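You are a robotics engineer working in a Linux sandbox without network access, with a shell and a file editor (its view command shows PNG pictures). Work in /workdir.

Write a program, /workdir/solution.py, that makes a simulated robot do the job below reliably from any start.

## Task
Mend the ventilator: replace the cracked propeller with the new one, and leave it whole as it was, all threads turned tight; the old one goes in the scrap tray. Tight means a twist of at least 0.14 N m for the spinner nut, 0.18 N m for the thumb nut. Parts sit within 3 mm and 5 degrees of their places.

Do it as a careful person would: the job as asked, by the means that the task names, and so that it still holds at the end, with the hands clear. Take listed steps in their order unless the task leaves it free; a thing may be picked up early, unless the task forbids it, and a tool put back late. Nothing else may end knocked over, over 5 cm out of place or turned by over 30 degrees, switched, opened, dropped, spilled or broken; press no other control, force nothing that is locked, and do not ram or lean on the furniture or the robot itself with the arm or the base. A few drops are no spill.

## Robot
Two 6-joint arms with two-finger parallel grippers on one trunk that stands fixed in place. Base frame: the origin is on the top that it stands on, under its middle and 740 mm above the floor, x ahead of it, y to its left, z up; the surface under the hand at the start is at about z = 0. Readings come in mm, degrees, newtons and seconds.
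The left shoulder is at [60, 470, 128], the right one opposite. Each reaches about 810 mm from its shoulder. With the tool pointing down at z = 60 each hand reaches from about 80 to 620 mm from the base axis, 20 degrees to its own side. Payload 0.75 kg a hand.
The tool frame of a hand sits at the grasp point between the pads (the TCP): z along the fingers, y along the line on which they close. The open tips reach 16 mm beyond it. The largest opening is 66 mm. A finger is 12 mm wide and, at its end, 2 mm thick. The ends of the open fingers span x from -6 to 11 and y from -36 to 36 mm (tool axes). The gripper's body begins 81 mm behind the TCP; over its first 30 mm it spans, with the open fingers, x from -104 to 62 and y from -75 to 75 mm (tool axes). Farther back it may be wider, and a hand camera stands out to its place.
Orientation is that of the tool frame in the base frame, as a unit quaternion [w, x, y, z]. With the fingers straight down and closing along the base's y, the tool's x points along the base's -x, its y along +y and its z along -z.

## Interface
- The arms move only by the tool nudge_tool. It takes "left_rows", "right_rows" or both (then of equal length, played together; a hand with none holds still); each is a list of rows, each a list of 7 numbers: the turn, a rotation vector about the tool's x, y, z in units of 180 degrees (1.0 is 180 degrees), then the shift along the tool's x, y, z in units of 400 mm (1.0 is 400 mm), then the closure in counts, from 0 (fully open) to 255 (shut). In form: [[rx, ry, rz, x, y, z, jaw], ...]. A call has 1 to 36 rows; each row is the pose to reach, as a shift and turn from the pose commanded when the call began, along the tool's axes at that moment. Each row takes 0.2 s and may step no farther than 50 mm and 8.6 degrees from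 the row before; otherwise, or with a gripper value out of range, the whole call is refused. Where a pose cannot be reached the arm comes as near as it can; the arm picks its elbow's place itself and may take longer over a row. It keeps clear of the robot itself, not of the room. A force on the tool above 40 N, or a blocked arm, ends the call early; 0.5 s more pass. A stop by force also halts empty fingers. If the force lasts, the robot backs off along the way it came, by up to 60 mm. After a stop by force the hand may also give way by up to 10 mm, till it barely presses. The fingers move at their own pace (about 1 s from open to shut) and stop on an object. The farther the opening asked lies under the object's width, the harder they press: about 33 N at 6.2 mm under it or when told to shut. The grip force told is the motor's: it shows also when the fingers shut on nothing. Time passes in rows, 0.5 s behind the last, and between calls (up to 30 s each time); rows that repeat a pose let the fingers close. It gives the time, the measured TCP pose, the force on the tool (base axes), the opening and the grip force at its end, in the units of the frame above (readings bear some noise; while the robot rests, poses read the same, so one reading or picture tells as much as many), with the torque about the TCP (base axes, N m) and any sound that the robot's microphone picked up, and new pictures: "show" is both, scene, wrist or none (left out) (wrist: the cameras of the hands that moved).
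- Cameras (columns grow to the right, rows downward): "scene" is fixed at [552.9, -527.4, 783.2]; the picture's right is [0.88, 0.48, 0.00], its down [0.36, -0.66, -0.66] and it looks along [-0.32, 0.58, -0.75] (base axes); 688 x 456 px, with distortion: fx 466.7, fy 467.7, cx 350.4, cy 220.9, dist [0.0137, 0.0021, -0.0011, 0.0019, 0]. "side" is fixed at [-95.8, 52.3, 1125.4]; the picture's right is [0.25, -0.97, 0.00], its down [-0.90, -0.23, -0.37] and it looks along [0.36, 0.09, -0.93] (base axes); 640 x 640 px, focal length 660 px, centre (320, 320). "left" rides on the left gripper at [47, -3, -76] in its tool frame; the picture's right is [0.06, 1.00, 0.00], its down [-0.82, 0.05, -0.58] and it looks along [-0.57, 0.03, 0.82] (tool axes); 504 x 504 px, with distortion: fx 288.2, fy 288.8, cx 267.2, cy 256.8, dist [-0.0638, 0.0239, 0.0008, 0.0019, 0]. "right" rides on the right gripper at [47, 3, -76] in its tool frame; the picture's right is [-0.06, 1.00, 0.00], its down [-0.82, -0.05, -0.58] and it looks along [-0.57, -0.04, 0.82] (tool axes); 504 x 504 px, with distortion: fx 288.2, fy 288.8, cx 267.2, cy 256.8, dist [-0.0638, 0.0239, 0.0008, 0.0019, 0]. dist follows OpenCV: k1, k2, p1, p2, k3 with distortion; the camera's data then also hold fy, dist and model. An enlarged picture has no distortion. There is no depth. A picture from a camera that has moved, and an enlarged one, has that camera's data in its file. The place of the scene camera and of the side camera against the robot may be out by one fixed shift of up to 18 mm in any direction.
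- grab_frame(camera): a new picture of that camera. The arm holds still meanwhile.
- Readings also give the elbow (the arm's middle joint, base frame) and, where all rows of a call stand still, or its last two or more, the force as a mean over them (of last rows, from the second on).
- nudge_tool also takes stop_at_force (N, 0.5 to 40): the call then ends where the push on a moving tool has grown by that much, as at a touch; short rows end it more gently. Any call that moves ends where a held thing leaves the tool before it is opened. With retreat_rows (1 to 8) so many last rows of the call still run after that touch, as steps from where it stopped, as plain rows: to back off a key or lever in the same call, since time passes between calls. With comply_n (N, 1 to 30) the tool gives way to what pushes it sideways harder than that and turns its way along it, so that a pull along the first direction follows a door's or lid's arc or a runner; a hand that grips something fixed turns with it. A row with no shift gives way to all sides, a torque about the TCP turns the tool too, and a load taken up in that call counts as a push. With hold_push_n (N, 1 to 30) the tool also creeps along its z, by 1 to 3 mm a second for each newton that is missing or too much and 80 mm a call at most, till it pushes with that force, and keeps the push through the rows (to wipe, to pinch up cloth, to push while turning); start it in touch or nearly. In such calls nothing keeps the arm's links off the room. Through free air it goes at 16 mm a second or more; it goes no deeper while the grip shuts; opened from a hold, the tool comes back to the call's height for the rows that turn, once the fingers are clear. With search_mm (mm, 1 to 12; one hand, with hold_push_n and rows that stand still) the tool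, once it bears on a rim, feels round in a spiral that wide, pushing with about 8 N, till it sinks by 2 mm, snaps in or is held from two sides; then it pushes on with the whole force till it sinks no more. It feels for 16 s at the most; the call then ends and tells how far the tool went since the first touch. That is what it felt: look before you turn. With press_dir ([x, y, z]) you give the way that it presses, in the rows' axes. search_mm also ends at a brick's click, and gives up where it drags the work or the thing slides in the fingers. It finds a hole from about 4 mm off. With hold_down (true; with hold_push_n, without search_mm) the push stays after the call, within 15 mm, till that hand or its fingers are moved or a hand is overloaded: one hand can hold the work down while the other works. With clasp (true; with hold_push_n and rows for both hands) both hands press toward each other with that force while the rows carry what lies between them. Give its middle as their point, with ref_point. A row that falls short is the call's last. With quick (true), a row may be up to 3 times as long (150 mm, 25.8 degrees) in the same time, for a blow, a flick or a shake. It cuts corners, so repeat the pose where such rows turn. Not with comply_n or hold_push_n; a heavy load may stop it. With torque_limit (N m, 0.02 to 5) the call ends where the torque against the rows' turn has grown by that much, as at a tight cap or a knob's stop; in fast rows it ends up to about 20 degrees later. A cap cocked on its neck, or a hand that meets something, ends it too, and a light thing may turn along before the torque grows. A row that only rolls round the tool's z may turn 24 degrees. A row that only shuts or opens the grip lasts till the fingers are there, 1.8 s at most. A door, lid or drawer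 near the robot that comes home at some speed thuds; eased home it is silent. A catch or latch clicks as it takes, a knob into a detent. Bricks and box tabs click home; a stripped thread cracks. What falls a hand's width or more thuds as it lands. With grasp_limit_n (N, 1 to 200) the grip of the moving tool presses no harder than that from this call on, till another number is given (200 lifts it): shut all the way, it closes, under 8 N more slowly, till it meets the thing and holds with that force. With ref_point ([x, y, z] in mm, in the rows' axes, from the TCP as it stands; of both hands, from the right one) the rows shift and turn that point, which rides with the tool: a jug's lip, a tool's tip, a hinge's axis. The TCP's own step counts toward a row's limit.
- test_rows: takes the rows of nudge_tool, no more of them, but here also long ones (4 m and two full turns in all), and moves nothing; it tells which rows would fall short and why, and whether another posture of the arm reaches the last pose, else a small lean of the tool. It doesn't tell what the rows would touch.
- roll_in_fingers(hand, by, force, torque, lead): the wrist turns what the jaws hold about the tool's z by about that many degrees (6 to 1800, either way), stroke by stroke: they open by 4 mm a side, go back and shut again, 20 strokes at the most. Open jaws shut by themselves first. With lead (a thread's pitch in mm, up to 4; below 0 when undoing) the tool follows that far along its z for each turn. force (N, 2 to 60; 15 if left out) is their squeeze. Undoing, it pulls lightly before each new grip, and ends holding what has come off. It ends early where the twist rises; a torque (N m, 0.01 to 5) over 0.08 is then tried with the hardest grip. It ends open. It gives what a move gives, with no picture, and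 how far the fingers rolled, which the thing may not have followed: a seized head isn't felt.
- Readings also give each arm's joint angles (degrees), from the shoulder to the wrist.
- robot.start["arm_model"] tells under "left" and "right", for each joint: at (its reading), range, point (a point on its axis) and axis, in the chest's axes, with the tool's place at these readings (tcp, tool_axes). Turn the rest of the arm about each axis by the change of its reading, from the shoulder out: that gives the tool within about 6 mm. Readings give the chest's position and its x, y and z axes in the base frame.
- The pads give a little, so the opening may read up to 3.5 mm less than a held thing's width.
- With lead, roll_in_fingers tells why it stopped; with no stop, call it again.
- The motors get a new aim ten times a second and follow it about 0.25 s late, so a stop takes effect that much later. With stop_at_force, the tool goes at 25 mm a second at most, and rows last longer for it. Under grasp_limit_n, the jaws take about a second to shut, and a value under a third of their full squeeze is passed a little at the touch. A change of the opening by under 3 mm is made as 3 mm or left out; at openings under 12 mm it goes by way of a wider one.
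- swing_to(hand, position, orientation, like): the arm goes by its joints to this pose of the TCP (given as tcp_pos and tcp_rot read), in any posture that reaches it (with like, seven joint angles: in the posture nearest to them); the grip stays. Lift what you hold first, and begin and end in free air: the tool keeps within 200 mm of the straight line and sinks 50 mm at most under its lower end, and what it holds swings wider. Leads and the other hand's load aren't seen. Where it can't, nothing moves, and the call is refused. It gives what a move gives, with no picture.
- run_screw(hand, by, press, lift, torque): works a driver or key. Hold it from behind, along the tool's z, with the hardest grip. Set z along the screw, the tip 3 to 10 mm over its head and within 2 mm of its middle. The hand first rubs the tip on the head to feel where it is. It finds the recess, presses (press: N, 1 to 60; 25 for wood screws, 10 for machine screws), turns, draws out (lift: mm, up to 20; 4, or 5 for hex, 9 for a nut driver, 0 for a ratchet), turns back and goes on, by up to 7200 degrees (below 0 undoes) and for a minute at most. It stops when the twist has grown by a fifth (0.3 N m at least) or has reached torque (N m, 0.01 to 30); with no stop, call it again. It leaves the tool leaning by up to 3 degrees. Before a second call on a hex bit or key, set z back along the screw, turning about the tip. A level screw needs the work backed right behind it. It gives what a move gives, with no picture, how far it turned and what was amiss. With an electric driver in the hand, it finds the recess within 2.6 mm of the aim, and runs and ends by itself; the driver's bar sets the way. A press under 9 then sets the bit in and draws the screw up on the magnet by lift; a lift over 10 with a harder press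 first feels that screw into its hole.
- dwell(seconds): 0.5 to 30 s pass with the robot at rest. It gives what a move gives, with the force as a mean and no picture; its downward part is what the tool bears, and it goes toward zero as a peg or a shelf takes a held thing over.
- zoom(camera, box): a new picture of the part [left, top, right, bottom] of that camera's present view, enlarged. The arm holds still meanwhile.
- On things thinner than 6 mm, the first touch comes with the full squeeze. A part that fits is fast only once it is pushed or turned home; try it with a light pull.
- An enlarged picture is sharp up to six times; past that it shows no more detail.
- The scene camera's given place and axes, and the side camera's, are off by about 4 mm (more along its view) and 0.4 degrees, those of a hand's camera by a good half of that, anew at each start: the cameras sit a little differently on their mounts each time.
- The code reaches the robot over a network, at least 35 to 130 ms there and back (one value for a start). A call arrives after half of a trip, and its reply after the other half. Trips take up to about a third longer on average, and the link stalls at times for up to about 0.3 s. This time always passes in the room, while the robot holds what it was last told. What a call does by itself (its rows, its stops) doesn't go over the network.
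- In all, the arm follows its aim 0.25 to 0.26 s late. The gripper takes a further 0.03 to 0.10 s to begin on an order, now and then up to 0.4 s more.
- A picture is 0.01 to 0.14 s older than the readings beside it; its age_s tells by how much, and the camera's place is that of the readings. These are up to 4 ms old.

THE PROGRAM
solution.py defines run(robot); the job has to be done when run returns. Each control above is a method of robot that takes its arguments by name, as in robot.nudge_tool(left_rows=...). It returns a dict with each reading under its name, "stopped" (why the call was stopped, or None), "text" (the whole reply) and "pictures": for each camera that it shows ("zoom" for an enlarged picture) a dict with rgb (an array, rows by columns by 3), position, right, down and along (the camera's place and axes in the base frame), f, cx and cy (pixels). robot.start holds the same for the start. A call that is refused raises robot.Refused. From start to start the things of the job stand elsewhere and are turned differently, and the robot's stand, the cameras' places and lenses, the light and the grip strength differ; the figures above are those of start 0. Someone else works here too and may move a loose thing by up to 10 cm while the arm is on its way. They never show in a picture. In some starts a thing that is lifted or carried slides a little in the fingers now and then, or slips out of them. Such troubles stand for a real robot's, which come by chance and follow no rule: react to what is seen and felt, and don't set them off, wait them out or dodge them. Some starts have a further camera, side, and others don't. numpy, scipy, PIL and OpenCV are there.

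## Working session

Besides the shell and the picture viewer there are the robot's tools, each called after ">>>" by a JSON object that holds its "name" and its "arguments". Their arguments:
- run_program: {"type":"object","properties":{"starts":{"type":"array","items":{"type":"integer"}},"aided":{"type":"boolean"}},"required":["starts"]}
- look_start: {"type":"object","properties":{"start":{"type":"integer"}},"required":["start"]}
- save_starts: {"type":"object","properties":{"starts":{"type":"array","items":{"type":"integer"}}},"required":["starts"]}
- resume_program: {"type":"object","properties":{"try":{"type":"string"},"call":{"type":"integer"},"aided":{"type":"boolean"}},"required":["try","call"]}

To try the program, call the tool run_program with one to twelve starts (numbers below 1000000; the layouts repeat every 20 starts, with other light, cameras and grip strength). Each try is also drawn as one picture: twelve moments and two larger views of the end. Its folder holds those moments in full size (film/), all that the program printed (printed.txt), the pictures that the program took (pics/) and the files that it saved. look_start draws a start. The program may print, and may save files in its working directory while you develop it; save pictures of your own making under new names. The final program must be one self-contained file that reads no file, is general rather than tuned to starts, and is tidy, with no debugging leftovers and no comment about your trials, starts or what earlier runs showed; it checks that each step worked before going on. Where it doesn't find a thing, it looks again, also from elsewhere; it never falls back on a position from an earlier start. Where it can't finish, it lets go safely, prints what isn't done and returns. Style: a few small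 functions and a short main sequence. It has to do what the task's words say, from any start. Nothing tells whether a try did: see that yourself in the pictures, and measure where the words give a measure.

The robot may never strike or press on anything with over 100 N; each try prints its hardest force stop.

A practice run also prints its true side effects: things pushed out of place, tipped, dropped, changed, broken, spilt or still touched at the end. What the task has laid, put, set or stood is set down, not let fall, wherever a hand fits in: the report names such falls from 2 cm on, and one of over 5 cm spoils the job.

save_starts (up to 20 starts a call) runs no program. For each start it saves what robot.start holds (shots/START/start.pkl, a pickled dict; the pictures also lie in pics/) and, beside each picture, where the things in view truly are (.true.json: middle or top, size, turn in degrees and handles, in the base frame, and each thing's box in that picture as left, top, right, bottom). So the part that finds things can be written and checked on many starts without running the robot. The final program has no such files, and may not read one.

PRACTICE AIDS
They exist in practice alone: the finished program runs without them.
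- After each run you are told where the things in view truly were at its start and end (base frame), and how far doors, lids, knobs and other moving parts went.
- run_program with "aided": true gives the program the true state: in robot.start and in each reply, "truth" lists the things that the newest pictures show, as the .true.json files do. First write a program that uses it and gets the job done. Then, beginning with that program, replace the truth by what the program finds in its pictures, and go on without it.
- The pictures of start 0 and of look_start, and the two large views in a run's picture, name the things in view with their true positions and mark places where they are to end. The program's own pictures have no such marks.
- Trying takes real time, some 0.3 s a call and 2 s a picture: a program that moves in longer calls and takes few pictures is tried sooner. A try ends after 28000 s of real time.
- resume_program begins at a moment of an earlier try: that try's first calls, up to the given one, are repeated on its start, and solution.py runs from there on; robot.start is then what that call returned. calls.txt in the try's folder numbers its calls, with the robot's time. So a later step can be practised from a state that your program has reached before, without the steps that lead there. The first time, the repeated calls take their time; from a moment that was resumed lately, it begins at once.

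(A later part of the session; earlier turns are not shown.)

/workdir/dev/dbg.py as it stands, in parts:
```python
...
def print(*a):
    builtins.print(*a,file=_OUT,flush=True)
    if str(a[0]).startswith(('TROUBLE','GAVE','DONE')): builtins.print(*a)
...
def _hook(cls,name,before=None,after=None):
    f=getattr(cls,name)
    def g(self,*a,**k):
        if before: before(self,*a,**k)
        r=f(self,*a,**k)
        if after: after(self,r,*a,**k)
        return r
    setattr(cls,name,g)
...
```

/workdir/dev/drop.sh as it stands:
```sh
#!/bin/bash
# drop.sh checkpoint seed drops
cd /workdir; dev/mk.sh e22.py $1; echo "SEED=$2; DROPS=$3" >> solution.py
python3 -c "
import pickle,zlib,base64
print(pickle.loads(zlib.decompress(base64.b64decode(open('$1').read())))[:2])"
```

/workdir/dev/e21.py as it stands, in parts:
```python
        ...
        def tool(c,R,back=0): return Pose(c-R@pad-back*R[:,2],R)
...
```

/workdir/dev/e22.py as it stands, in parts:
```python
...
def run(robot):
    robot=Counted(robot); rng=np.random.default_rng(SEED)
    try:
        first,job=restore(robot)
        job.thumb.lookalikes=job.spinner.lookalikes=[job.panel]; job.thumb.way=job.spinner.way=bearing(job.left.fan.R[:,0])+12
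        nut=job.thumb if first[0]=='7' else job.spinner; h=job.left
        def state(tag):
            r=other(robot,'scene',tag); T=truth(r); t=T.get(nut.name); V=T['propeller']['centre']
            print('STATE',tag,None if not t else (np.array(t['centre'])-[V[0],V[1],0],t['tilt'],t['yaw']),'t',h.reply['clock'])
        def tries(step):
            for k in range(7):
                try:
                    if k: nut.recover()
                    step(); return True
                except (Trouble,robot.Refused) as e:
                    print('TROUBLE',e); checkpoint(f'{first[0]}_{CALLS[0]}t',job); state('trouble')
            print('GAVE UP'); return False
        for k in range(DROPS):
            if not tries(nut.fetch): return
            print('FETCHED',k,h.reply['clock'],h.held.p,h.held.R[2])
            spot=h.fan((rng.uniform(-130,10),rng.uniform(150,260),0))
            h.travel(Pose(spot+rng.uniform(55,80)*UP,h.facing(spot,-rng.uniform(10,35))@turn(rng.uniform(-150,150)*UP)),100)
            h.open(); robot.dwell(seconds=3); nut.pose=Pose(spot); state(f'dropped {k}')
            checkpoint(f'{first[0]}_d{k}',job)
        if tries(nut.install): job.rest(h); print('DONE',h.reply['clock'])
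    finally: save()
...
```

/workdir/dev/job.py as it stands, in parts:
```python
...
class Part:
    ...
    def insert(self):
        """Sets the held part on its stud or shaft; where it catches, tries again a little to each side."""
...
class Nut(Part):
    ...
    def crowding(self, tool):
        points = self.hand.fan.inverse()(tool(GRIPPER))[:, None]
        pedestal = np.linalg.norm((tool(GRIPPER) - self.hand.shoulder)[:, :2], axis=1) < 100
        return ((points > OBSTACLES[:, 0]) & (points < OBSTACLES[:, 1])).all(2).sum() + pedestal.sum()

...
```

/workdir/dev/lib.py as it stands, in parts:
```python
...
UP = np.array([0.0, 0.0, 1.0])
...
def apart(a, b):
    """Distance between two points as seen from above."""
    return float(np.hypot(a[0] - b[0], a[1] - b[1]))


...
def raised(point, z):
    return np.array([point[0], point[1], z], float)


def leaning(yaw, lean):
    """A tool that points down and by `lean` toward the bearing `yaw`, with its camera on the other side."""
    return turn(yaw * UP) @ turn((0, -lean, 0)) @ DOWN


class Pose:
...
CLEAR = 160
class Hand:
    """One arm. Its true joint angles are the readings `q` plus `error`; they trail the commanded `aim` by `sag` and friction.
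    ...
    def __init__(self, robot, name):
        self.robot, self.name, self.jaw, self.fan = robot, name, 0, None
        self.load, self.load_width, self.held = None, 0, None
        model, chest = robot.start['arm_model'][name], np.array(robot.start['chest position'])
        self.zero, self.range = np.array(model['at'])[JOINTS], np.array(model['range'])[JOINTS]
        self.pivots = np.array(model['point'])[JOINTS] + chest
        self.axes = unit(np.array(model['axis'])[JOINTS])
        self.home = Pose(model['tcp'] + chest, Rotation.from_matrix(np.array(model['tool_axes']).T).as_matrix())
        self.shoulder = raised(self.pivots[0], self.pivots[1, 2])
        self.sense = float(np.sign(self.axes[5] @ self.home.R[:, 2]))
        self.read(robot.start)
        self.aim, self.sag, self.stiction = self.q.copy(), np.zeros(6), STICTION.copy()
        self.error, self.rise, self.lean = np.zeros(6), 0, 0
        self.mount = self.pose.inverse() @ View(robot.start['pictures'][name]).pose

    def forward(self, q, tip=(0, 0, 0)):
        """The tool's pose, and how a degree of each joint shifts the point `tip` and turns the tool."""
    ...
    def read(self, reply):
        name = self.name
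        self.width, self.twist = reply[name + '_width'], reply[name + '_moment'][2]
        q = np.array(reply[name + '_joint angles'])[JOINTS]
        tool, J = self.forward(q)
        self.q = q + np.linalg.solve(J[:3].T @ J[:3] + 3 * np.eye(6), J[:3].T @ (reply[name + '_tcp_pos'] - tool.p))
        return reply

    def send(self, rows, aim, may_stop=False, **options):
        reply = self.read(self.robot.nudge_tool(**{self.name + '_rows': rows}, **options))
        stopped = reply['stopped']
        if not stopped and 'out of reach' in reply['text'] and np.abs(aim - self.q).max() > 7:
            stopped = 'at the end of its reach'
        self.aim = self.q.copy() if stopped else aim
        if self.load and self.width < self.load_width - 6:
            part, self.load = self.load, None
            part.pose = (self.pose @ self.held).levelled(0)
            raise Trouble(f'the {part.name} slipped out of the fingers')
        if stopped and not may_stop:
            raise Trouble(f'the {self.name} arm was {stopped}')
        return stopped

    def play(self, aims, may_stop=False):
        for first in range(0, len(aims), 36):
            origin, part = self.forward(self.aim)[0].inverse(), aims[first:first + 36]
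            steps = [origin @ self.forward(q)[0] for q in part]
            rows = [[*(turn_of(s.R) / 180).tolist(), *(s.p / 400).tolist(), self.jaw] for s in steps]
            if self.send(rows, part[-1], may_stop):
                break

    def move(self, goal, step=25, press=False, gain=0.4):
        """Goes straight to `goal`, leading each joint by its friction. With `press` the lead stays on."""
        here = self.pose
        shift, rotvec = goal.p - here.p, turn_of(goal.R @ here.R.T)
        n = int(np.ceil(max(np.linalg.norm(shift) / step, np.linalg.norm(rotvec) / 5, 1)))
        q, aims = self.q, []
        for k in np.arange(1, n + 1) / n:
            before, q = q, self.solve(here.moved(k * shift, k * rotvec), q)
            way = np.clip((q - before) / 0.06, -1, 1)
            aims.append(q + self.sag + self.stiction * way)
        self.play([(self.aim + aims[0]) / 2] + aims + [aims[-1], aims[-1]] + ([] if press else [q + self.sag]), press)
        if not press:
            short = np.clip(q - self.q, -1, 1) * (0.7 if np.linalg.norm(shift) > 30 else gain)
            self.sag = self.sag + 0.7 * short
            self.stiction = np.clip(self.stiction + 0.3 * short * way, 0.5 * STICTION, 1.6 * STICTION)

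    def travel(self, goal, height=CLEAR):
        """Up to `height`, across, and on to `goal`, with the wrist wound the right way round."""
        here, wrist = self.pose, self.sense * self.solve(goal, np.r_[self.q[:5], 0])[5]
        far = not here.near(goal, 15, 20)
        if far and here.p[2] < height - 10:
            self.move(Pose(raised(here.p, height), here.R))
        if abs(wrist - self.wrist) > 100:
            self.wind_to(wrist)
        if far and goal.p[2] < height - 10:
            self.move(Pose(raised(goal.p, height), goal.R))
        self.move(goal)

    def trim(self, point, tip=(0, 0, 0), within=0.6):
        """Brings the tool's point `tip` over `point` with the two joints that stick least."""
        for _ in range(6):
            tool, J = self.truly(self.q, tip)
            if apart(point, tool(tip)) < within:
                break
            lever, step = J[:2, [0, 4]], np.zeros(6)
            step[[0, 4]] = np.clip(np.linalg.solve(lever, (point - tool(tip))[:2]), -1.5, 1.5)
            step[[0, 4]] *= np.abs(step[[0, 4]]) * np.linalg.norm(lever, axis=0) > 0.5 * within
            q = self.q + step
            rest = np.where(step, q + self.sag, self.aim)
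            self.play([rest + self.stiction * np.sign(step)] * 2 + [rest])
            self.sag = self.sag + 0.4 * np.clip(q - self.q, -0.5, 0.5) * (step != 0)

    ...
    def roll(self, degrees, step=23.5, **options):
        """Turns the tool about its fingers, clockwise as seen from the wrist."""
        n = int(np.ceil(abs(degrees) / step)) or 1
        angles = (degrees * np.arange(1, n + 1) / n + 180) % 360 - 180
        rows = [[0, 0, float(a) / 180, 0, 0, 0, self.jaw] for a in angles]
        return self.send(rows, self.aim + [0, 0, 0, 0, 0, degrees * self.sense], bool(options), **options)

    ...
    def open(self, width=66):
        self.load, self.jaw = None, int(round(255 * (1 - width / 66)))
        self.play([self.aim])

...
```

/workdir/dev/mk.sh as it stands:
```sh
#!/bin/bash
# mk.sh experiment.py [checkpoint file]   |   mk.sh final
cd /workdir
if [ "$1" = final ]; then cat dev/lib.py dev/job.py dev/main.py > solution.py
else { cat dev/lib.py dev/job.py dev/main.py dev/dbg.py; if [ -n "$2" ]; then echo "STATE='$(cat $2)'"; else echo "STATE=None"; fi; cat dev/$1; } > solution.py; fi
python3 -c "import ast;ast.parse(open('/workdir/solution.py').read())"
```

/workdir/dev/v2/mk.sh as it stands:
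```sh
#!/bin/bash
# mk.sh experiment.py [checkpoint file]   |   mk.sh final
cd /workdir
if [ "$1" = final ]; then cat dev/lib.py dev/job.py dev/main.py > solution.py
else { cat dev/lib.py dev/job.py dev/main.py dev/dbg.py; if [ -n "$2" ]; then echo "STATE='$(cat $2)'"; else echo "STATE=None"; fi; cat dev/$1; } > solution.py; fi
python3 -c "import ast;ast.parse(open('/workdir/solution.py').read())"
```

```bash
cd /workdir; python3 - <<'E'
L=open('dev/lib.py').read(); D=open('dev/dbg.py').read()
def rep(s,a,b):
    assert s.count(a)==1,a
    return s.replace(a,b)
L=rep(L,"""        if not stopped and 'out of reach' in reply['text'] and np.abs(aim - self.q).max() > 7:
            stopped = 'at the end of its reach'
""","""        if not stopped and 'out of reach' in reply['text']:
            stopped, self.adrift = 'at the end of its reach', True
""")
L=rep(L,"""    def play(self""",'''    def anchor(self):
        """Commands the present aim outright, since rows that fell short leave it open what the arm was last told."""
        goal = self.forward(self.aim)[0]
        self.read(self.robot.swing_to(hand=self.name, position=goal.p.tolist(), like=np.insert(self.aim, 2, 0).tolist(),
                                      orientation=np.roll(Rotation.from_matrix(goal.R).as_quat(), 1).tolist()))
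        self.adrift = False

    def play(self''')
L=rep(L,"""            self.move(Pose(raised(goal.p, height), goal.R))
        self.move(goal)
""","""            self.move(Pose(raised(goal.p, height), goal.R))
        self.move(goal)
        if self.adrift and goal.p[2] > CLEAR - 30:
            self.anchor()
""")
L=rep(L,"self.load, self.load_width, self.held = None, 0, None","self.load, self.load_width, self.held, self.adrift = None, 0, None, False")
D+="""_hook(Hand,'anchor',after=lambda h,r:print('   >> ANCHOR aim-q',h.aim-h.q,'sag',h.sag))
Hand.adrift=False
"""
open('dev/lib.py','w').write(L); open('dev/dbg.py','w').write(D)
E
ls runs/048_start4/ck*; dev/drop.sh runs/048_start4/ck_7_d0.txt 12 2
```

```text
runs/048_start4/ck_7_557t.txt
runs/048_start4/ck_7_615t.txt
runs/048_start4/ck_7_740t.txt
runs/048_start4/ck_7_d0.txt
runs/048_start4/ck_7_d1.txt
runs/048_start4/ck_7_d2.txt
runs/048_start4/ck_7_d3.txt
runs/048_start4/ck_7_d4.txt
runs/048_start4/ck_7_d5.txt
(368, '7_d0')
```

>>> {"name": "resume_program", "arguments": {"try": "048_start4", "call": 368, "aided": true}}

```text
start 4: the program ran to its end; ended at 675 s after 27 calls; force stops 0; side effects: none; picture: runs/049_start4/film.png
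truly, at the start (base frame, mm): propeller middle [121.0, -186.0, 16.0], turned -105.0 degrees; louvre panel middle [207.0, 50.0, 105.0], turned -90.0 degrees; spinner nut middle [220.0, 50.0, 83.0], turned -90.0 degrees; thumb nut middle [113.0, 50.0, 100.0], turned -90.0 degrees; cracked propeller middle [221.0, 50.0, 54.0], turned -90.0 degrees; scrap tray top [320.0, -200.0, 4.0], turned -90.0 degrees; scrap tray middle [320.0, -200.0, 15.0], turned -90.0 degrees; fan leaflet middle [456.0, 418.0, 133.0], turned -106.0 degrees
truly, at the end (base frame, mm): propeller middle [221.0, 49.0, 54.0], turned -110.0 degrees; louvre panel middle [207.0, 51.0, 105.0], turned -90.0 degrees; spinner nut middle [220.0, 50.0, 83.0], turned -26.0 degrees; thumb nut middle [81.0, 348.0, 13.0], turned 77.0 degrees; cracked propeller middle [321.0, -200.0, 20.0], turned -117.0 degrees; scrap tray top [320.0, -200.0, 4.0], turned -90.0 degrees; scrap tray middle [320.0, -200.0, 15.0], turned -90.0 degrees; fan leaflet middle [456.0, 418.0, 133.0], turned -106.0 degrees
TROUBLE the left arm was at the end of its reach
TROUBLE the left arm was at the end of its reach
TROUBLE the left arm was at the end of its reach
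TROUBLE the left arm was at the end of its reach
TROUBLE the left arm was at the end of its reach
TROUBLE the left arm was at the end of its reach
TROUBLE the left arm was at the end of its reach
GAVE UP
```

```bash
cd /workdir; cut -c1-200 runs/049_start4/dbg.txt | head -60
```

```text
  l move t=647.7 c370 to [102.87 251.95 160.  ] miss [-0.05  0.05  1.32] rot [-0.31 -0.01  0.19] F [-1.1 -0.6 -0.2] w 65.8 
  l move t=651.3 c372 to [ 96.97 281.93 200.  ] miss [-0.61  1.49 -0.18] rot [ 0.04 -0.37 -0.04] F [ 0.8 -1.1  1.5] w 65.8 
   find #0 THUMB_NUT [ 87.74 343.65  13.35] rot [-120.25   13.98  120.25] moved [-15.    91.15  13.35] hits 73 1.00 truth [81.0, 348.0] foot -6.0 tilt 90 yaw 77.0
  l move t=656.5 c374 to [ 87.36 322.95 160.  ] miss [-2.26 -1.37 -0.96] rot [ 0.08  0.28 -0.04] F [-0.1  0.1 -1.6] w 65.8 
  l move t=658.5 c375 to [ 87.36 322.95  88.27] miss [-0.3  -1.48  1.73] rot [-0.13  0.05  0.41] F [ 0.  -2.2  0.1] w 65.8 
   find #1 THUMB_NUT [ 87.09 342.78  13.35] rot [-119.76   14.85  119.76] moved [-0.65 -0.87 13.35] hits 57 0.90 truth [81.0, 348.0] foot -6.0 tilt 90 yaw 77.0
  l move t=661.6 c377 to [ 87.06 321.47 160.  ] miss [-0.74 -0.3  -0.35] rot [ 0.09  0.32 -0.25] F [ 0.4 -2.6  1.2] w 65.8 
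  l move t=663.6 c378 to [ 73.9  335.43 160.  ] miss [-0.02  1.21 -1.07] rot [ 0.13 -0.24  0.08] F [-0.3 -0.2  0.2] w 65.8 
  l move t=666.0 c379 to [ 73.9  335.43  51.99] miss [-1.16 -1.75  0.65] rot [-0.17 -0.03 -0.3 ] F [-0.6  2.9 -2. ] w 65.8 
   find #2 THUMB_NUT [ 86.92 342.41  13.35] rot [-119.57   15.18  119.57] moved [-0.18 -0.37  0.  ] hits 53 0.95 truth [81.0, 348.0] foot -6.0 tilt 90 yaw 77.0
  TAKE thumb nut [-140.17  297.09   13.35] top [-0.97  0.25 -0.  ] tool z [ 0.06  0.25 -0.97] y [ 0.97 -0.25  0.  ]
   >> left hand out of reach, approached as far as the arm can: row 5 (row 5: the arm would meet the robot's body; short by 11.0 mm and 0.0 degrees)
TROUBLE the left arm was at the end of its reach
CHECKPOINT 7_382t call 382
STATE trouble (array([-140.,  299.,   13.]), 90, 77.0) t 669.6
   >> left hand out of reach, approached as far as the arm can: row 1 (row 1: the arm would meet the robot's body; short by 6.0 mm and 1.0 degrees)
TROUBLE the left arm was at the end of its reach
CHECKPOINT 7_384t call 384
STATE trouble (array([-140.,  299.,   13.]), 90, 77.0) t 670.5
   >> left hand out of reach, approached as far as the arm can: row 1 (row 1: the arm would meet the robot's body; short by 5.0 mm and 1.0 degrees)
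TROUBLE the left arm was at the end of its reach
CHECKPOINT 7_386t call 386
STATE trouble (array([-140.,  299.,   13.]), 90, 77.0) t 671.3
   >> left hand out of reach, approached as far as the arm can: row 1 (row 1: the arm would meet the robot's body; short by 6.0 mm and 1.0 degrees)
TROUBLE the left arm was at the end of its reach
CHECKPOINT 7_388t call 388
STATE trouble (array([-140.,  299.,   13.]), 90, 77.0) t 672.1
   >> left hand out of reach, approached as far as the arm can: row 1 (row 1: the arm would meet the robot's body; short by 5.0 mm and 1.0 degrees)
TROUBLE the left arm was at the end of its reach
CHECKPOINT 7_390t call 390
STATE trouble (array([-140.,  299.,   13.]), 90, 77.0) t 673.0
   >> left hand out of reach, approached as far as the arm can: row 1 (row 1: the arm would meet the robot's body; short by 6.0 mm and 1.0 degrees)
TROUBLE the left arm was at the end of its reach
CHECKPOINT 7_392t call 392
STATE trouble (array([-140.,  299.,   13.]), 90, 77.0) t 673.9
   >> left hand out of reach, approached as far as the arm can: row 1 (row 1: the arm would meet the robot's body; short by 5.0 mm and 1.0 degrees)
TROUBLE the left arm was at the end of its reach
CHECKPOINT 7_394t call 394
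STATE trouble (array([-140.,  299.,   13.]), 90, 77.0) t 674.7
GAVE UP
```

```bash
cd /workdir; python3 - <<'E'
L=open('dev/lib.py').read()
def rep(s,a,b):
    assert s.count(a)==1,a
    return s.replace(a,b)
L=rep(L,"""        if not stopped and 'out of reach' in reply['text']:
            stopped, self.adrift = 'at the end of its reach', True
""","""        if 'out of reach' in reply['text']:
            self.adrift = True
            stopped = stopped or np.abs(aim - self.q).max() > 7 and 'at the end of its reach'
""")
L=rep(L,"""        if self.adrift and goal.p[2] > CLEAR - 30:
            self.anchor()
""","")
L=rep(L,"""        if not press:
            short =""","""        if self.adrift and goal.p[2] > CLEAR - 30:
            self.anchor()
        elif not press and not self.adrift:
            short =""")
open('dev/lib.py','w').write(L)
E
dev/drop.sh runs/048_start4/ck_7_d0.txt 12 2
```

```text
(368, '7_d0')
```

>>> {"name": "resume_program", "arguments": {"try": "048_start4", "call": 368, "aided": true}}

```text
start 4: the program ran to its end; ended at 1022 s after 224 calls; force stops 0; side effects: none; picture: runs/050_start4/film.png
truly, at the start (base frame, mm): propeller middle [121.0, -186.0, 16.0], turned -105.0 degrees; louvre panel middle [207.0, 50.0, 105.0], turned -90.0 degrees; spinner nut middle [220.0, 50.0, 83.0], turned -90.0 degrees; thumb nut middle [113.0, 50.0, 100.0], turned -90.0 degrees; cracked propeller middle [221.0, 50.0, 54.0], turned -90.0 degrees; scrap tray top [320.0, -200.0, 4.0], turned -90.0 degrees; scrap tray middle [320.0, -200.0, 15.0], turned -90.0 degrees; fan leaflet middle [456.0, 418.0, 133.0], turned -106.0 degrees
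truly, at the end (base frame, mm): propeller middle [221.0, 49.0, 54.0], turned -110.0 degrees; louvre panel middle [207.0, 50.0, 105.0], turned -90.0 degrees; spinner nut middle [220.0, 50.0, 83.0], turned -26.0 degrees; thumb nut middle [96.0, 343.0, 13.0], turned -126.0 degrees; cracked propeller middle [321.0, -200.0, 20.0], turned -117.0 degrees; scrap tray top [320.0, -200.0, 4.0], turned -90.0 degrees; scrap tray middle [320.0, -200.0, 15.0], turned -90.0 degrees; fan leaflet middle [456.0, 418.0, 133.0], turned -106.0 degrees
TROUBLE the left arm was at the end of its reach
TROUBLE the left arm was at the end of its reach
TROUBLE the left arm was at the end of its reach
TROUBLE the left arm was at the end of its reach
TROUBLE the left arm was at the end of its reach
TROUBLE the left arm was at the end of its reach
TROUBLE the left arm was at the end of its reach
GAVE UP
```

```bash
cd /workdir; cut -c1-200 runs/050_start4/dbg.txt | sed -n 11,75p
```

```text
  TAKE thumb nut [-140.27  297.37   13.35] top [-0.97  0.25 -0.  ] tool z [ 0.06  0.25 -0.97] y [ 0.97 -0.25  0.  ]
   >> left hand out of reach, approached as far as the arm can: row 4 (row 4: the arm would meet the robot's body; short by 4.0 mm and 0.0 degrees)
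  l move t=668.2 c382 to [ 75.54 342.94  23.01] miss [-1.35 -6.69 11.56] rot [-0.59 -0.04  0.02] F [-0.9 -2.5  5.5] w 40.8 
   >> left hand out of reach, approached as far as the arm can: row 3 (row 3: the arm would meet the robot's body; short by 6.0 mm and 1.0 degrees)
  l move t=669.3 c383 to [ 75.54 342.94  23.01] miss [-1.15 -6.47 11.31] rot [-0.59 -0.06  0.2 ] F [-2.3 -3.7  4.6] w 41.0 
   >> left hand out of reach, approached as far as the arm can: row 3 (row 3: the arm would meet the robot's body; short by 4.0 mm and 0.0 degrees)
  l move t=670.5 c384 to [ 75.54 342.94  23.01] miss [-1.02 -5.5  10.8 ] rot [-0.12 -0.16  0.33] F [-2.7 -2.5  4.7] w 40.8 
   >> left hand out of reach, approached as far as the arm can: row 1 (row 1: the arm would meet the robot's body; short by 18.0 mm and 5.0 degrees)
  l trim c390 miss [-0.9  -4.98 10.56]
  l close thumb nut w 19.5 g 33.0 held [ 1.68  9.82 21.47]
  l move t=680.4 c392 to [ 75.45 338.2   63.59] miss [ -0.22 -10.88   5.63] rot [-2.46 -0.05 -0.36] F [-0.2 -0.4 -1.1] w 19.5 
  HOLD #3 thumb nut moved [ 0.51 -0.06  0.31] tilt 89.3 at [ 87.17 330.85  49.13] truth [82.0, 336.0] foot 30.0 tilt 91
  TURN_OVER tilt 13 top [-0.97  0.25 -0.01]
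   >> ANCHOR aim-q [-0.3   0.4   0.02 -0.18  0.44 -0.34] sag [-2.14  0.02  0.19 -0.45  1.39 -2.39]
  l move t=683.6 c395 to [ 75.23 327.32 160.  ] miss [5.34 4.79 0.98] rot [ 0.89  0.22 -0.12] F [ 0.3 -0.1  1.5] w 19.5 
  l move t=686.4 c396 to [207.23 244.64 160.  ] miss [ 4.64 13.61 -3.07] rot [ 2.48  1.67 -0.07] F [-0.1 -0.6  0.8] w 19.5 
  l move t=688.6 c397 to [207.23 244.64  58.65] miss [ 2.66 11.42 -2.23] rot [ 1.54  1.01 -0.06] F [-2.   4.3 -0.1] w 19.5 
  l move t=691.0 c398 to [207.23 244.64  30.65] miss [4.67 3.68 2.7 ] rot [ 0.43  0.49 -0.07] F [ 1.3  1.1 19.7] w 19.5 PRESS
  l move t=694.7 c401 to [215.92 251.08  68.55] miss [ 3.98  3.95 -3.52] rot [ 0.98  1.23 -0.4 ] F [ 0.5 -0.4 -1.7] w 40.5 
  l move t=698.1 c403 to [220.   254.93 160.  ] miss [ 2.72  2.7  -1.38] rot [ 0.49  0.54 -0.33] F [ 0.5 -1.7 -1. ] w 66.0 
  l move t=700.8 c404 to [202.91 280.74 200.  ] miss [1.11 1.42 0.71] rot [-0.26 -0.15 -0.18] F [ 0.6  0.7 -1.9] w 66.0 
   find #4 THUMB_NUT [224.7  262.18  13.35] rot [ 119.25   15.74 -119.25] moved [3.71 5.39 0.11] hits 54 0.83 truth [221.0, 263.0] foot -6.0 tilt 90 yaw 102.0
  l move t=706.9 c407 to [224.7  262.18 160.  ] miss [0.03 0.63 0.2 ] rot [ 0.09 -0.11 -0.1 ] F [-1.   0.2  0.9] w 66.0 
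  l move t=708.9 c408 to [224.7  262.18  91.  ] miss [-0.09  0.34  0.18] rot [ 0.01 -0.   -0.03] F [ 0.1  0.  -1.1] w 66.0 
   find #5 THUMB_NUT [225.05 260.12  13.35] rot [ 121.83   11.09 -121.83] moved [ 0.36 -2.06 13.35] hits 66 1.00 truth [221.0, 263.0] foot -6.0 tilt 90 yaw 102.0
  l move t=711.8 c410 to [224.6  262.52 160.  ] miss [ 0.3   0.77 -0.28] rot [-0.01  0.02 -0.21] F [-1.1  1.2 -2.7] w 66.0 
  l move t=714.6 c411 to [194.56 254.52 160.  ] miss [ 0.39 -0.89  0.88] rot [-0.18  0.18  0.37] F [ 0.1  1.7 -1.1] w 66.0 
  l move t=717.0 c412 to [194.56 254.52  47.99] miss [-0.61 -0.73  1.27] rot [0.14 0.36 0.16] F [-0.5 -0.8  1.4] w 66.0 
   find #6 THUMB_NUT [224.6  260.44  13.35] rot [ 120.15   14.16 -120.15] moved [-0.45  0.32 -0.  ] hits 37 0.62 truth [221.0, 263.0] foot -6.0 tilt 90 yaw 102.0
  TAKE thumb nut [ -0.96 212.34  13.35] top [-0.97 -0.23 -0.  ] tool z [ 0.49  0.12 -0.87] y [ 0.23 -0.97  0.  ]
  l move t=721.5 c415 to [209.04 256.72  22.01] miss [-0.63  0.1   0.46] rot [-0.04  0.55 -0.08] F [ 0.1 -0.9  0.4] w 41.0 
  l trim c417 miss [ 0.33 -0.36  0.34]
  l close thumb nut w 26.5 g 32.9 held [ 9.58 -0.08 15.51]
  l move t=726.8 c419 to [209.11 256.66  52.2 ] miss [ 0.13 -0.36 -0.88] rot [-0.04  0.61  0.11] F [ 0.4  0.1 -1.2] w 26.5 
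  HOLD #7 thumb nut moved [-0.54  0.36  1.41] tilt 89.4 at [224.08 260.46  43.72] truth [220.0, 262.0] foot 23.0 tilt 89
  TURN_OVER tilt 29 top [-0.97 -0.23  0.01]
  l roll -204 t=729.6 q6 144.0 a-q 0.56 Mz 0.04 p [209.34 256.89  51.58] F [ 0.1  0.9 -0.8] w 26.5 
  l move t=732.6 c422 to [198.44 250.05  60.  ] miss [ 0.07 -0.24 -0.45] rot [0.3  0.42 0.5 ] F [ 1.3 -1.  -0.8] w 26.5 
  l move t=734.1 c423 to [198.44 250.05  43.69] miss [-0.87  0.8  -1.32] rot [0.6  0.59 0.37] F [-0.9  0.  -2.7] w 26.5 
  l move t=736.5 c424 to [198.44 250.05  15.69] miss [ 0.83 -1.06  3.15] rot [-0.13 -0.17  0.01] F [-4.5  1.2 15.6] w 26.5 PRESS
  l move t=740.2 c427 to [199.72 248.6   53.97] miss [ 0.25  1.47 -1.01] rot [0.04 0.66 0.57] F [ 0.1  0.9 -1.7] w 40.5 
  l move t=743.8 c429 to [199.7  249.09 160.  ] miss [ 0.35  0.51 -0.11] rot [-0.11  0.46  0.13] F [ 0.6  0.7 -2.5] w 66.0 
  l move t=749.3 c431 to [186.37 274.23 200.  ] miss [-0.67  0.82  1.18] rot [ 0.29 -0.11 -0.1 ] F [ 1.8 -1.4 -0.8] w 66.0 
   find #8 THUMB_NUT [205.26 250.99  -0.  ] rot [-0.   -0.   10.98] moved [ 2.63  1.97 -1.99] hits 83 0.82 truth [211.0, 255.0] foot 0.0 tilt 0 yaw -114.0
  l move t=754.5 c434 to [205.26 250.99 160.  ] miss [-0.21  1.56  0.02] rot [ 0.22  0.16 -0.23] F [ 0.3 -0.3 -1.2] w 66.0 
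  l move t=756.5 c435 to [205.26 250.99  91.  ] miss [ 0.7  -0.35 -1.32] rot [ 0.08 -0.07  0.04] F [ 0.8 -1.9 -1.4] w 66.0 
   find #9 THUMB_NUT [204.56 249.63  -0.  ] rot [ 0.   -0.   10.98] moved [-0.7  -1.36 -0.  ] hits 58 0.62 truth [211.0, 255.0] foot 0.0 tilt 0 yaw -114.0
  l move t=759.1 c437 to [204.56 249.63  51.  ] miss [-0.22 -0.49  0.64] rot [-0.06  0.06 -0.08] F [-0.7 -0.2 -1. ] w 66.0 
   find #10 THUMB_NUT [204.88 249.83   0.  ] rot [-0.   -0.   10.98] moved [0.32 0.2  0.  ] hits 73 0.79 truth [211.0, 255.0] foot 0.0 tilt 0 yaw -114.0
  TAKE thumb nut [ -9.83 204.12  11.  ] top [-0.  0.  1.] tool z [ 0.  0. -1.] y [-0.02 -1.    0.  ]
  l move t=763.2 c440 to [204.88 249.83  21.  ] miss [ 0.54 -0.13  0.9 ] rot [-0.09 -0.12 -0.34] F [ 1.9 -1.2  0.5] w 41.0 
  l trim c440 miss [ 0.56 -0.14  0.9 ]
  l close thumb nut w 25.5 g 32.7 held [-0.86 -0.41 21.86]
  l move t=766.2 c442 to [205.66 249.47  51.86] miss [ 0.42 -0.24 -0.7 ] rot [ 0.08 -0.08 -0.01] F [ 0.5 -0.3  0.3] w 25.5 
  HOLD #11 thumb nut moved [-0.06 -0.45 -0.13] tilt 0.1 at [205.28 249.16  29.17] truth [211.0, 254.0] foot 29.0 tilt 0
FETCHED 0 766.2 [-0.91  0.04 21.99] [ 0. -0. -1.]
  l move t=768.2 c444 to [206.08 249.23 100.  ] miss [-0.74  1.89 -0.29] rot [0.21 0.12 0.13] F [ 0.3 -0.9 -1.2] w 25.5 
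  l roll -169 t=770.4 q6 49.9 a-q 1.14 Mz 0.0 p [205.61 250.13  99.92] F [-3.   1.8 -0.8] w 25.5 
  l move t=772.5 c446 to [120.76 301.4  100.  ] miss [-0.65  0.48 -1.49] rot [0.25 0.11 0.11] F [ 0.2  0.3 -3.4] w 25.5 
  l move t=774.3 c447 to [120.76 301.4   59.73] miss [ 1.31 -1.16 -0.41] rot [-0.15 -0.11  0.09] F [ 0.5 -1.7 -3.2] w 25.5 
STATE dropped 0 (array([-125.,  294.,   13.]), 90, -126.0) t 775.5
CHECKPOINT 7_d0 call 450
  l move t=782.3 c452 to [121.79 299.53 160.  ] miss [ 0.82 -1.22  1.8 ] rot [-0.41 -0.17 -0.08] F [ 0.3  0.5 -0.9] w 65.5 
  l move t=785.9 c453 to [114.37 220.71 200.  ] miss [-1.3  -0.17  0.79] rot [-0.03 -0.09  0.1 ] F [ 1.1 -0.4  0.6] w 65.5 
   find #13 THUMB_NUT NONE truth [96.0, 343.0] foot -4.0 tilt 90 yaw -126.0
```

```bash
cd /workdir; cut -c1-200 runs/050_start4/dbg.txt | sed -n 75,125p
```

```text
   find #13 THUMB_NUT NONE truth [96.0, 343.0] foot -4.0 tilt 90 yaw -126.0
  l move t=790.1 c455 to [154.29 326.47 200.  ] miss [-0.58  0.68  0.85] rot [ 0.19  0.17 -0.13] F [ 1.5 -1.   0.8] w 65.5 
   find #14 THUMB_NUT [ 84.5  347.94  13.35] rot [ 30.1  86.3 -30.1] moved [-86.26  46.54  13.35] hits 64 1.00 truth [96.0, 343.0] foot -4.0 tilt 90 yaw -126.0
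  l move t=795.2 c457 to [ 84.12 327.24 160.  ] miss [ 0.28  1.33 -0.87] rot [-0.03  0.1   0.06] F [ 1.3 -2.4  0.7] w 65.5 
  l move t=797.1 c458 to [ 84.12 327.24  88.27] miss [ 1.36  1.09 -0.43] rot [-0.15 -0.25 -0.34] F [-0.1  1.2  0. ] w 65.5 
   find #15 THUMB_NUT [ 84.61 347.33  13.35] rot [ 30.4   86.22 -30.4 ] moved [ 0.11 -0.61 13.35] hits 55 0.86 truth [96.0, 343.0] foot -4.0 tilt 90 yaw -126.0
  l move t=800.2 c460 to [ 85.48 328.33 160.  ] miss [-1.29 -1.16  0.14] rot [-0.36  0.16  0.17] F [-0.2  0.2 -0.6] w 65.5 
  l move t=803.8 c461 to [101.24 333.94 160.  ] miss [-0.22 -0.    0.92] rot [-0.41 -0.17  0.1 ] F [ 0.4  0.  -0.1] w 65.5 
   >> left hand out of reach, approached as far as the arm can: row 6 (row 6: the arm would meet the robot's body; short by 17.0 mm and 0.0 degrees)
  l move t=805.5 c462 to [101.24 333.94  51.99] miss [-0.44 -1.66 17.14] rot [ 0.09  0.21 -0.15] F [-0.3 -0.6  4.2] w 65.5 
   find #16 THUMB_NUT [ 83.41 346.82  13.35] rot [ 29.96  86.33 -29.96] moved [-1.2  -0.51 -0.  ] hits 57 0.95 truth [96.0, 343.0] foot -4.0 tilt 90 yaw -126.0
  TAKE thumb nut [-124.3   292.22   13.35] top [ 0.79 -0.62  0.  ] tool z [-0.2   0.16 -0.97] y [0.62 0.79 0.  ]
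   >> left hand out of reach, approached as far as the arm can: row 5 (row 5: the arm would meet the robot's body; short by 6.0 mm and 0.0 degrees)
TROUBLE the left arm was at the end of its reach
CHECKPOINT 7_465t call 465
STATE trouble (array([-125.,  294.,   13.]), 90, -126.0) t 809.3
  l move t=813.3 c469 to [ 95.04 335.88 107.16] miss [-0.91  0.86 -0.48] rot [ 0.09 -0.02 -0.29] F [-1.  -0.7 -0.8] w 45.5 
   >> ANCHOR aim-q [-0.22 -0.12 -0.76  0.04  0.31 -0.26] sag [ 0.1  -0.15 -0.52  0.03  0.18  0.05]
  l move t=817.4 c472 to [ 93.84 336.57 160.  ] miss [-0.95  0.45 -1.08] rot [ 0.17 -0.08 -0.03] F [-3.1  2.7 -3. ] w 66.0 
  l move t=821.2 c473 to [103.99  47.52 160.  ] miss [ 0.27  1.2  -4.5 ] rot [ 0.66  0.15 -0.03] F [-0.3  5.  -1.5] w 66.0 
  l move t=822.8 c474 to [103.99  47.52 146.  ] miss [-0.92 -0.32 -1.74] rot [ 0.46 -0.04  0.18] F [ 1.2  2.1 -0.2] w 66.0 
   fit #18 THUMB_NUT NONE truth [96.0, 343.0] foot -4.0 tilt 90 yaw -126.0
   fit #18 THUMB_NUT NONE truth [96.0, 343.0] foot -4.0 tilt 90 yaw -126.0
   fit #18 THUMB_NUT NONE truth [96.0, 343.0] foot -4.0 tilt 90 yaw -126.0
  l move t=824.7 c476 to [103.99  47.52 171.  ] miss [-0.66 -1.98 -7.19] rot [ 0.9   0.2  -0.09] F [ 0.1  1.8 -2. ] w 66.0 
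   fit #19 THUMB_NUT NONE truth [96.0, 343.0] foot -4.0 tilt 90 yaw -126.0
   fit #19 THUMB_NUT NONE truth [96.0, 343.0] foot -4.0 tilt 90 yaw -126.0
   fit #19 THUMB_NUT NONE truth [96.0, 343.0] foot -4.0 tilt 90 yaw -126.0
  INSPECT thumb nut None
  l move t=830.4 c479 to [ 80.42 266.67 200.  ] miss [ 0.47 -0.63  1.75] rot [-0.49  0.01 -0.06] F [-0.5 -1.7 -1.2] w 66.0 
   find #20 THUMB_NUT [ 84.2  346.56  13.35] rot [ 28.78  86.62 -28.78] moved [  0.79 109.74   0.  ] hits 45 1.00 truth [96.0, 343.0] foot -4.0 tilt 90 yaw -126.0
  l move t=834.7 c481 to [ 83.82 325.85 160.  ] miss [0.1  0.15 1.35] rot [ 0.02 -0.1   0.11] F [-1.   1.  -0.6] w 66.0 
  l move t=836.7 c482 to [ 83.82 325.85  88.27] miss [-0.4  -0.42  1.59] rot [-0.16  0.09 -0.28] F [-1.  -0.5  0.3] w 66.0 
   find #21 THUMB_NUT [ 84.46 347.03  13.35] rot [ 29.27  86.5  -29.27] moved [ 0.26  0.48 13.35] hits 60 0.94 truth [96.0, 343.0] foot -4.0 tilt 90 yaw -126.0
  l move t=839.6 c484 to [ 83.42 325.43 160.  ] miss [ 0.57 -0.97  1.71] rot [-0.4  -0.07 -0.06] F [ 0.5 -0.4  1. ] w 66.0 
  l move t=843.2 c485 to [101.43 334.07 160.  ] miss [ 0.22  0.36 -1.29] rot [ 0.31 -0.12  0.03] F [ 0.6 -2.5  1.1] w 66.0 
   >> left hand out of reach, approached as far as the arm can: row 5 (row 5: the arm would meet the robot's body; short by 14.0 mm and 0.0 degrees)
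TROUBLE the left arm was at the end of its reach
CHECKPOINT 7_486t call 486
STATE trouble (array([-125.,  294.,   13.]), 90, -126.0) t 844.8
   >> ANCHOR aim-q [ 0.13 -0.67 -0.29 -0.06  0.03  0.27] sag [ 0.1  -0.43 -0.15  0.04 -0.13  0.18]
  l move t=849.8 c491 to [100.62 335.38 134.82] miss [-0.29 -0.01 -1.27] rot [ 0.16  0.16 -0.02] F [-0.3 -0.8 -1.3] w 46.0 
  l move t=852.7 c493 to [100.41 335.45 160.  ] miss [-0.94  0.24 -1.53] rot [ 0.12 -0.14  0.01] F [ 1.9 -1.1  0.3] w 66.0 
  l move t=856.5 c494 to [103.99  47.52 160.  ] miss [-2.    0.28 -2.3 ] rot [ 0.53  0.06 -0.2 ] F [-0.1  2.  -0.9] w 66.0 
  l move t=858.1 c495 to [103.99  47.52 146.  ] miss [-0.    0.49 -2.62] rot [ 0.19  0.04 -0.02] F [-0.5  3.5 -1.7] w 66.0 
   fit #23 THUMB_NUT NONE truth [96.0, 343.0] foot -4.0 tilt 90 yaw -126.0
   fit #23 THUMB_NUT NONE truth [96.0, 343.0] foot -4.0 tilt 90 yaw -126.0
   fit #23 THUMB_NUT NONE truth [96.0, 343.0] foot -4.0 tilt 90 yaw -126.0
  l move t=860.0 c497 to [103.99  47.52 171.  ] miss [ 0.43 -0.53 -5.69] rot [0.97 0.1  0.11] F [ 0.1 -5.   1. ] w 66.0 
   fit #24 THUMB_NUT NONE truth [96.0, 343.0] foot -4.0 tilt 90 yaw -126.0
   fit #24 THUMB_NUT NONE truth [96.0, 343.0] foot -4.0 tilt 90 yaw -126.0
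```

```bash
cd /workdir; python3 - <<'E'
L=open('dev/lib.py').read(); J=open('dev/job.py').read()
def rep(s,a,b):
    assert s.count(a)==1,a
    return s.replace(a,b)
L=rep(L,"if apart(point, tool(tip)) < within:","if self.adrift or apart(point, tool(tip)) < within:")
J=rep(J,"axis=1) < 100","axis=1) < 115")
open('dev/lib.py','w').write(L); open('dev/job.py','w').write(J)
E
dev/drop.sh runs/041_start8/ck_5.txt 21 5
```

```text
(239, '5')
```

>>> {"name": "resume_program", "arguments": {"try": "041_start8", "call": 239, "aided": true}}

```text
start 8: the program ran to its end; ended at 512 s after 67 calls; force stops 0; side effects: none; picture: runs/051_start8/film.png
truly, at the start (base frame, mm): propeller middle [207.0, -90.0, 16.0], turned 56.0 degrees; louvre panel middle [407.0, 50.0, 105.0], turned -90.0 degrees; spinner nut middle [420.0, 50.0, 83.0], turned -90.0 degrees; thumb nut middle [313.0, 50.0, 100.0], turned -90.0 degrees; cracked propeller middle [421.0, 50.0, 54.0], turned -90.0 degrees; scrap tray top [520.0, -200.0, 4.0], turned -90.0 degrees; scrap tray middle [520.0, -200.0, 15.0], turned -90.0 degrees
truly, at the end (base frame, mm): propeller middle [419.0, 51.0, 54.0], turned 43.0 degrees; louvre panel middle [143.0, 186.0, 20.0], turned -90.0 degrees; spinner nut middle [418.0, 251.0, 13.0], turned 140.0 degrees; thumb nut middle [325.0, 230.0, 10.0], turned -68.0 degrees; cracked propeller middle [521.0, -200.0, 20.0], turned -114.0 degrees; scrap tray top [520.0, -200.0, 4.0], turned -90.0 degrees; fan leaflet middle [673.0, 243.0, 133.0], turned -81.0 degrees; scrap tray middle [520.0, -200.0, 15.0], turned -90.0 degrees
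TROUBLE the left arm cannot reach [436. 261. 160.]
TROUBLE the left arm cannot reach [437. 260. 160.]
TROUBLE the left arm cannot reach [437. 260. 154.]
TROUBLE the left arm cannot reach [437. 260. 154.]
TROUBLE the left arm cannot reach [437. 260. 154.]
TROUBLE the left arm cannot reach [437. 260. 154.]
TROUBLE the left arm cannot reach [437. 260. 155.]
GAVE UP
```

```bash
cd /workdir; cut -c1-200 runs/051_start8/dbg.txt | head -70
```

```text
  l move t=427.8 c241 to [393.27 282.82 200.  ] miss [-0.73  1.82 -2.07] rot [0.01 0.62 0.11] F [-2.2  2.3 -2.2] w 66.0 
   find #0 SPINNER [419.47 267.72  -0.  ] rot [   0.     -0.   -149.85] moved [ 0.04 -0.42 -0.  ] hits 71 1.00 truth [411.0, 254.0] foot 0.0 tilt 0 yaw -71.0
  l move t=431.6 c243 to [419.47 267.72 160.  ] miss [-0.53 -0.13 -0.58] rot [0.   0.16 0.05] F [-5.2  3.5 -3.7] w 66.0 
  l move t=433.6 c244 to [419.47 267.72  90.5 ] miss [ 1.01 -1.48 -0.36] rot [-0.11  0.   -0.07] F [ 3.5 -1.2  1.7] w 66.0 
   find #1 SPINNER [419.52 267.48  -0.  ] rot [  -0.      0.   -149.85] moved [ 0.04 -0.24 -0.  ] hits 67 0.99 truth [411.0, 254.0] foot 0.0 tilt 0 yaw -71.0
  l move t=435.9 c246 to [419.52 267.48  50.5 ] miss [ 0.08 -0.67  0.31] rot [0.   0.18 0.04] F [1.8 0.4 0.9] w 66.0 
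   find #2 SPINNER [419.44 267.41  -0.  ] rot [   0.     -0.   -149.85] moved [-0.08 -0.07 -0.  ] hits 62 0.97 truth [411.0, 254.0] foot 0.0 tilt 0 yaw -71.0
  TAKE spinner nut [ -8.84 203.48  10.5 ] top [-0. -0.  1.] tool z [ 0.  0. -1.] y [-0.03  1.    0.  ]
  l move t=439.8 c249 to [419.44 267.41  20.5 ] miss [-0.29 -1.14  0.37] rot [-0.16  0.03 -0.16] F [-1.2  1.  -0.7] w 45.0 
  l trim c251 miss [ 0.22 -0.3   0.58]
  l close spinner nut w 29.7 g 33.5 held [ 0.33  0.23 21.11]
  l move t=445.0 c253 to [419.77 267.18  51.11] miss [-0.24  0.23 -4.18] rot [0.12 0.42 0.02] F [ 1.5 -0.3 -1.8] w 29.7 
  HOLD #3 spinner nut moved [ 0.16 -0.05 -0.82] tilt 0.4 at [419.2  267.63  25.  ] truth [411.0, 254.0] foot 26.0 tilt 1
FETCHED 0 445.0 [ 0.17  0.17 21.93] [-0.  0. -1.]
  l move t=447.2 c255 to [419.52 267.41 100.  ] miss [ 1.93  0.28 -2.83] rot [0.02 0.   0.03] F [ 4.8 -2.8  0.2] w 29.7 
  l move t=451.6 c256 to [407.28 280.24 100.  ] miss [0.41 0.72 1.12] rot [ 0.12 -0.14  0.15] F [ 3.1 -1.9  1.8] w 29.7 
  l move t=453.3 c257 to [407.28 280.24  72.75] miss [ 0.73 -0.32  0.53] rot [-0.11 -0.35 -0.  ] F [-0.5 -0.4 -0.5] w 29.7 
STATE dropped 0 (array([-25., 225.,  13.]), 0, -150.0) t 454.5
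CHECKPOINT 5_d0 call 260
  l move t=461.0 c262 to [407.88 280.16 160.  ] miss [-0.29  1.02 -0.05] rot [ 0.14 -0.    0.25] F [-1.4  0.5 -1.6] w 65.7 
  l move t=464.1 c263 to [380.95 294.61 200.  ] miss [-0.3   1.5  -0.32] rot [ 0.07 -0.05 -0.02] F [ 0.4  0.5 -0.6] w 65.7 
   find #5 SPINNER [401.31 289.29  -0.  ] rot [-0. -0. -0.] moved [-5.97  9.05 -0.  ] hits 70 0.99 truth [394.0, 276.0] foot 0.0 tilt 0 yaw -150.0
  l move t=467.9 c265 to [401.31 289.29 160.  ] miss [-0.17 -0.3   1.32] rot [-0.27 -0.16  0.09] F [-0.6  0.3 -1.1] w 65.7 
  l move t=469.9 c266 to [401.31 289.29  90.5 ] miss [ 0.2  -0.57  0.47] rot [-0.11 -0.02 -0.25] F [ 3.3 -1.3  1.3] w 65.7 
   find #6 SPINNER [401.6  289.04  -0.  ] rot [ 0. -0. -0.] moved [ 0.28 -0.25 -0.  ] hits 65 0.98 truth [394.0, 276.0] foot 0.0 tilt 0 yaw -150.0
  l move t=472.3 c268 to [401.6  289.04  50.5 ] miss [-0.09 -0.29  0.14] rot [-0.05  0.08  0.06] F [ 0.9 -0.3 -0.8] w 65.7 
   find #7 SPINNER [401.51 288.99  -0.  ] rot [ 0. -0. -0.] moved [-0.09 -0.04 -0.  ] hits 62 0.97 truth [394.0, 276.0] foot 0.0 tilt 0 yaw -150.0
  TAKE spinner nut [-26.18 225.55  10.5 ] top [-0. -0.  1.] tool z [ 0.  0. -1.] y [-0.03  1.    0.  ]
  l move t=476.4 c271 to [401.51 288.99  20.5 ] miss [ 0.11 -1.15 -0.38] rot [-0.15  0.02  0.15] F [ 3.1 -0.8  0.2] w 44.7 
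  l trim c275 miss [ 0.37  0.18 -0.06]
  l close spinner nut w 30.3 g 33.6 held [ 0.36 -0.24 20.44]
  l move t=483.9 c277 to [401.88 289.29  50.43] miss [-0.05  0.4  -1.08] rot [ 0.19  0.19 -0.06] F [ 2.8 -0.9 -0.5] w 30.3 
  HOLD #8 spinner nut moved [ 0.3   0.39 -0.71] tilt 0.3 at [401.69 289.85  28.21] truth [394.0, 277.0] foot 29.0 tilt 0
FETCHED 1 483.9 [ 0.04  0.14 21.14] [-0. -0. -1.]
  l move t=486.1 c279 to [401.84 289.69 100.  ] miss [-0.34  0.84  0.11] rot [0.04 0.09 0.08] F [-2.1  1.2 -1.9] w 30.3 
  l move t=491.1 c280 to [435.77 260.94 100.  ] miss [ 0.77  0.85 -0.08] rot [ 0.37 -0.27  0.29] F [-2.6  2.2  0.1] w 30.3 
  l move t=492.9 c281 to [435.77 260.94  57.81] miss [-0.34  0.1  -0.57] rot [0.25 0.1  0.17] F [-4.   3.1 -0.9] w 30.3 
STATE dropped 1 (array([ -1., 200.,  13.]), 0, 140.0) t 494.1
CHECKPOINT 5_d1 call 284
TROUBLE the left arm cannot reach [436. 261. 160.]
CHECKPOINT 5_285t call 285
STATE trouble (array([ -1., 200.,  13.]), 0, 140.0) t 498.4
  l move t=502.5 c289 to [435.96 260.64 107.34] miss [ 0.88 -0.16 -3.45] rot [ 0.19  0.14 -0.01] F [-3.1  1.3 -2. ] w 49.9 
TROUBLE the left arm cannot reach [437. 260. 160.]
CHECKPOINT 5_290t call 290
STATE trouble (array([ -1., 200.,  13.]), 0, 140.0) t 503.5
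TROUBLE the left arm cannot reach [437. 260. 154.]
CHECKPOINT 5_293t call 293
STATE trouble (array([ -1., 200.,  13.]), 0, 140.0) t 505.2
TROUBLE the left arm cannot reach [437. 260. 154.]
CHECKPOINT 5_296t call 296
STATE trouble (array([ -1., 200.,  13.]), 0, 140.0) t 506.8
TROUBLE the left arm cannot reach [437. 260. 154.]
CHECKPOINT 5_299t call 299
STATE trouble (array([ -1., 200.,  13.]), 0, 140.0) t 508.4
TROUBLE the left arm cannot reach [437. 260. 154.]
CHECKPOINT 5_302t call 302
STATE trouble (array([ -1., 200.,  13.]), 0, 140.0) t 509.9
TROUBLE the left arm cannot reach [437. 260. 155.]
CHECKPOINT 5_305t call 305
STATE trouble (array([ -1., 200.,  13.]), 0, 140.0) t 511.5
GAVE UP
```

```bash
cd /workdir; python3 - <<'E'
s=open('dev/e22.py').read()
a=s.index("            spot=h.fan("); b=s.index("            h.open(); robot.dwell")
s=s[:a]+"""            spot=h.fan((rng.uniform(-90,0),rng.uniform(160,240),0))
            h.travel(Pose(spot+rng.uniform(75,95)*UP,leaning(rng.uniform(-5,20),rng.uniform(*((35,70) if nut is job.spinner else (5,45))))),110)
"""+s[b:]
open('dev/e22.py','w').write(s)
E
dev/drop.sh runs/041_start8/ck_5.txt 21 5
```

```text
(239, '5')
```

>>> {"name": "resume_program", "arguments": {"try": "041_start8", "call": 239, "aided": true}}

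```text
start 8: the program ran to its end; ended at 1423 s after 555 calls; force stops 0; side effects: none; picture: runs/052_start8/film.png
truly, at the start (base frame, mm): propeller middle [207.0, -90.0, 16.0], turned 56.0 degrees; louvre panel middle [407.0, 50.0, 105.0], turned -90.0 degrees; spinner nut middle [420.0, 50.0, 83.0], turned -90.0 degrees; thumb nut middle [313.0, 50.0, 100.0], turned -90.0 degrees; cracked propeller middle [421.0, 50.0, 54.0], turned -90.0 degrees; scrap tray top [520.0, -200.0, 4.0], turned -90.0 degrees; scrap tray middle [520.0, -200.0, 15.0], turned -90.0 degrees
truly, at the end (base frame, mm): propeller middle [419.0, 51.0, 54.0], turned 43.0 degrees; louvre panel middle [143.0, 186.0, 20.0], turned -90.0 degrees; spinner nut middle [420.0, 50.0, 83.0], turned -157.0 degrees; thumb nut middle [325.0, 230.0, 10.0], turned -68.0 degrees; cracked propeller middle [521.0, -200.0, 20.0], turned -114.0 degrees; scrap tray top [520.0, -200.0, 4.0], turned -90.0 degrees; scrap tray middle [520.0, -200.0, 15.0], turned -90.0 degrees
DONE 1423.4
```

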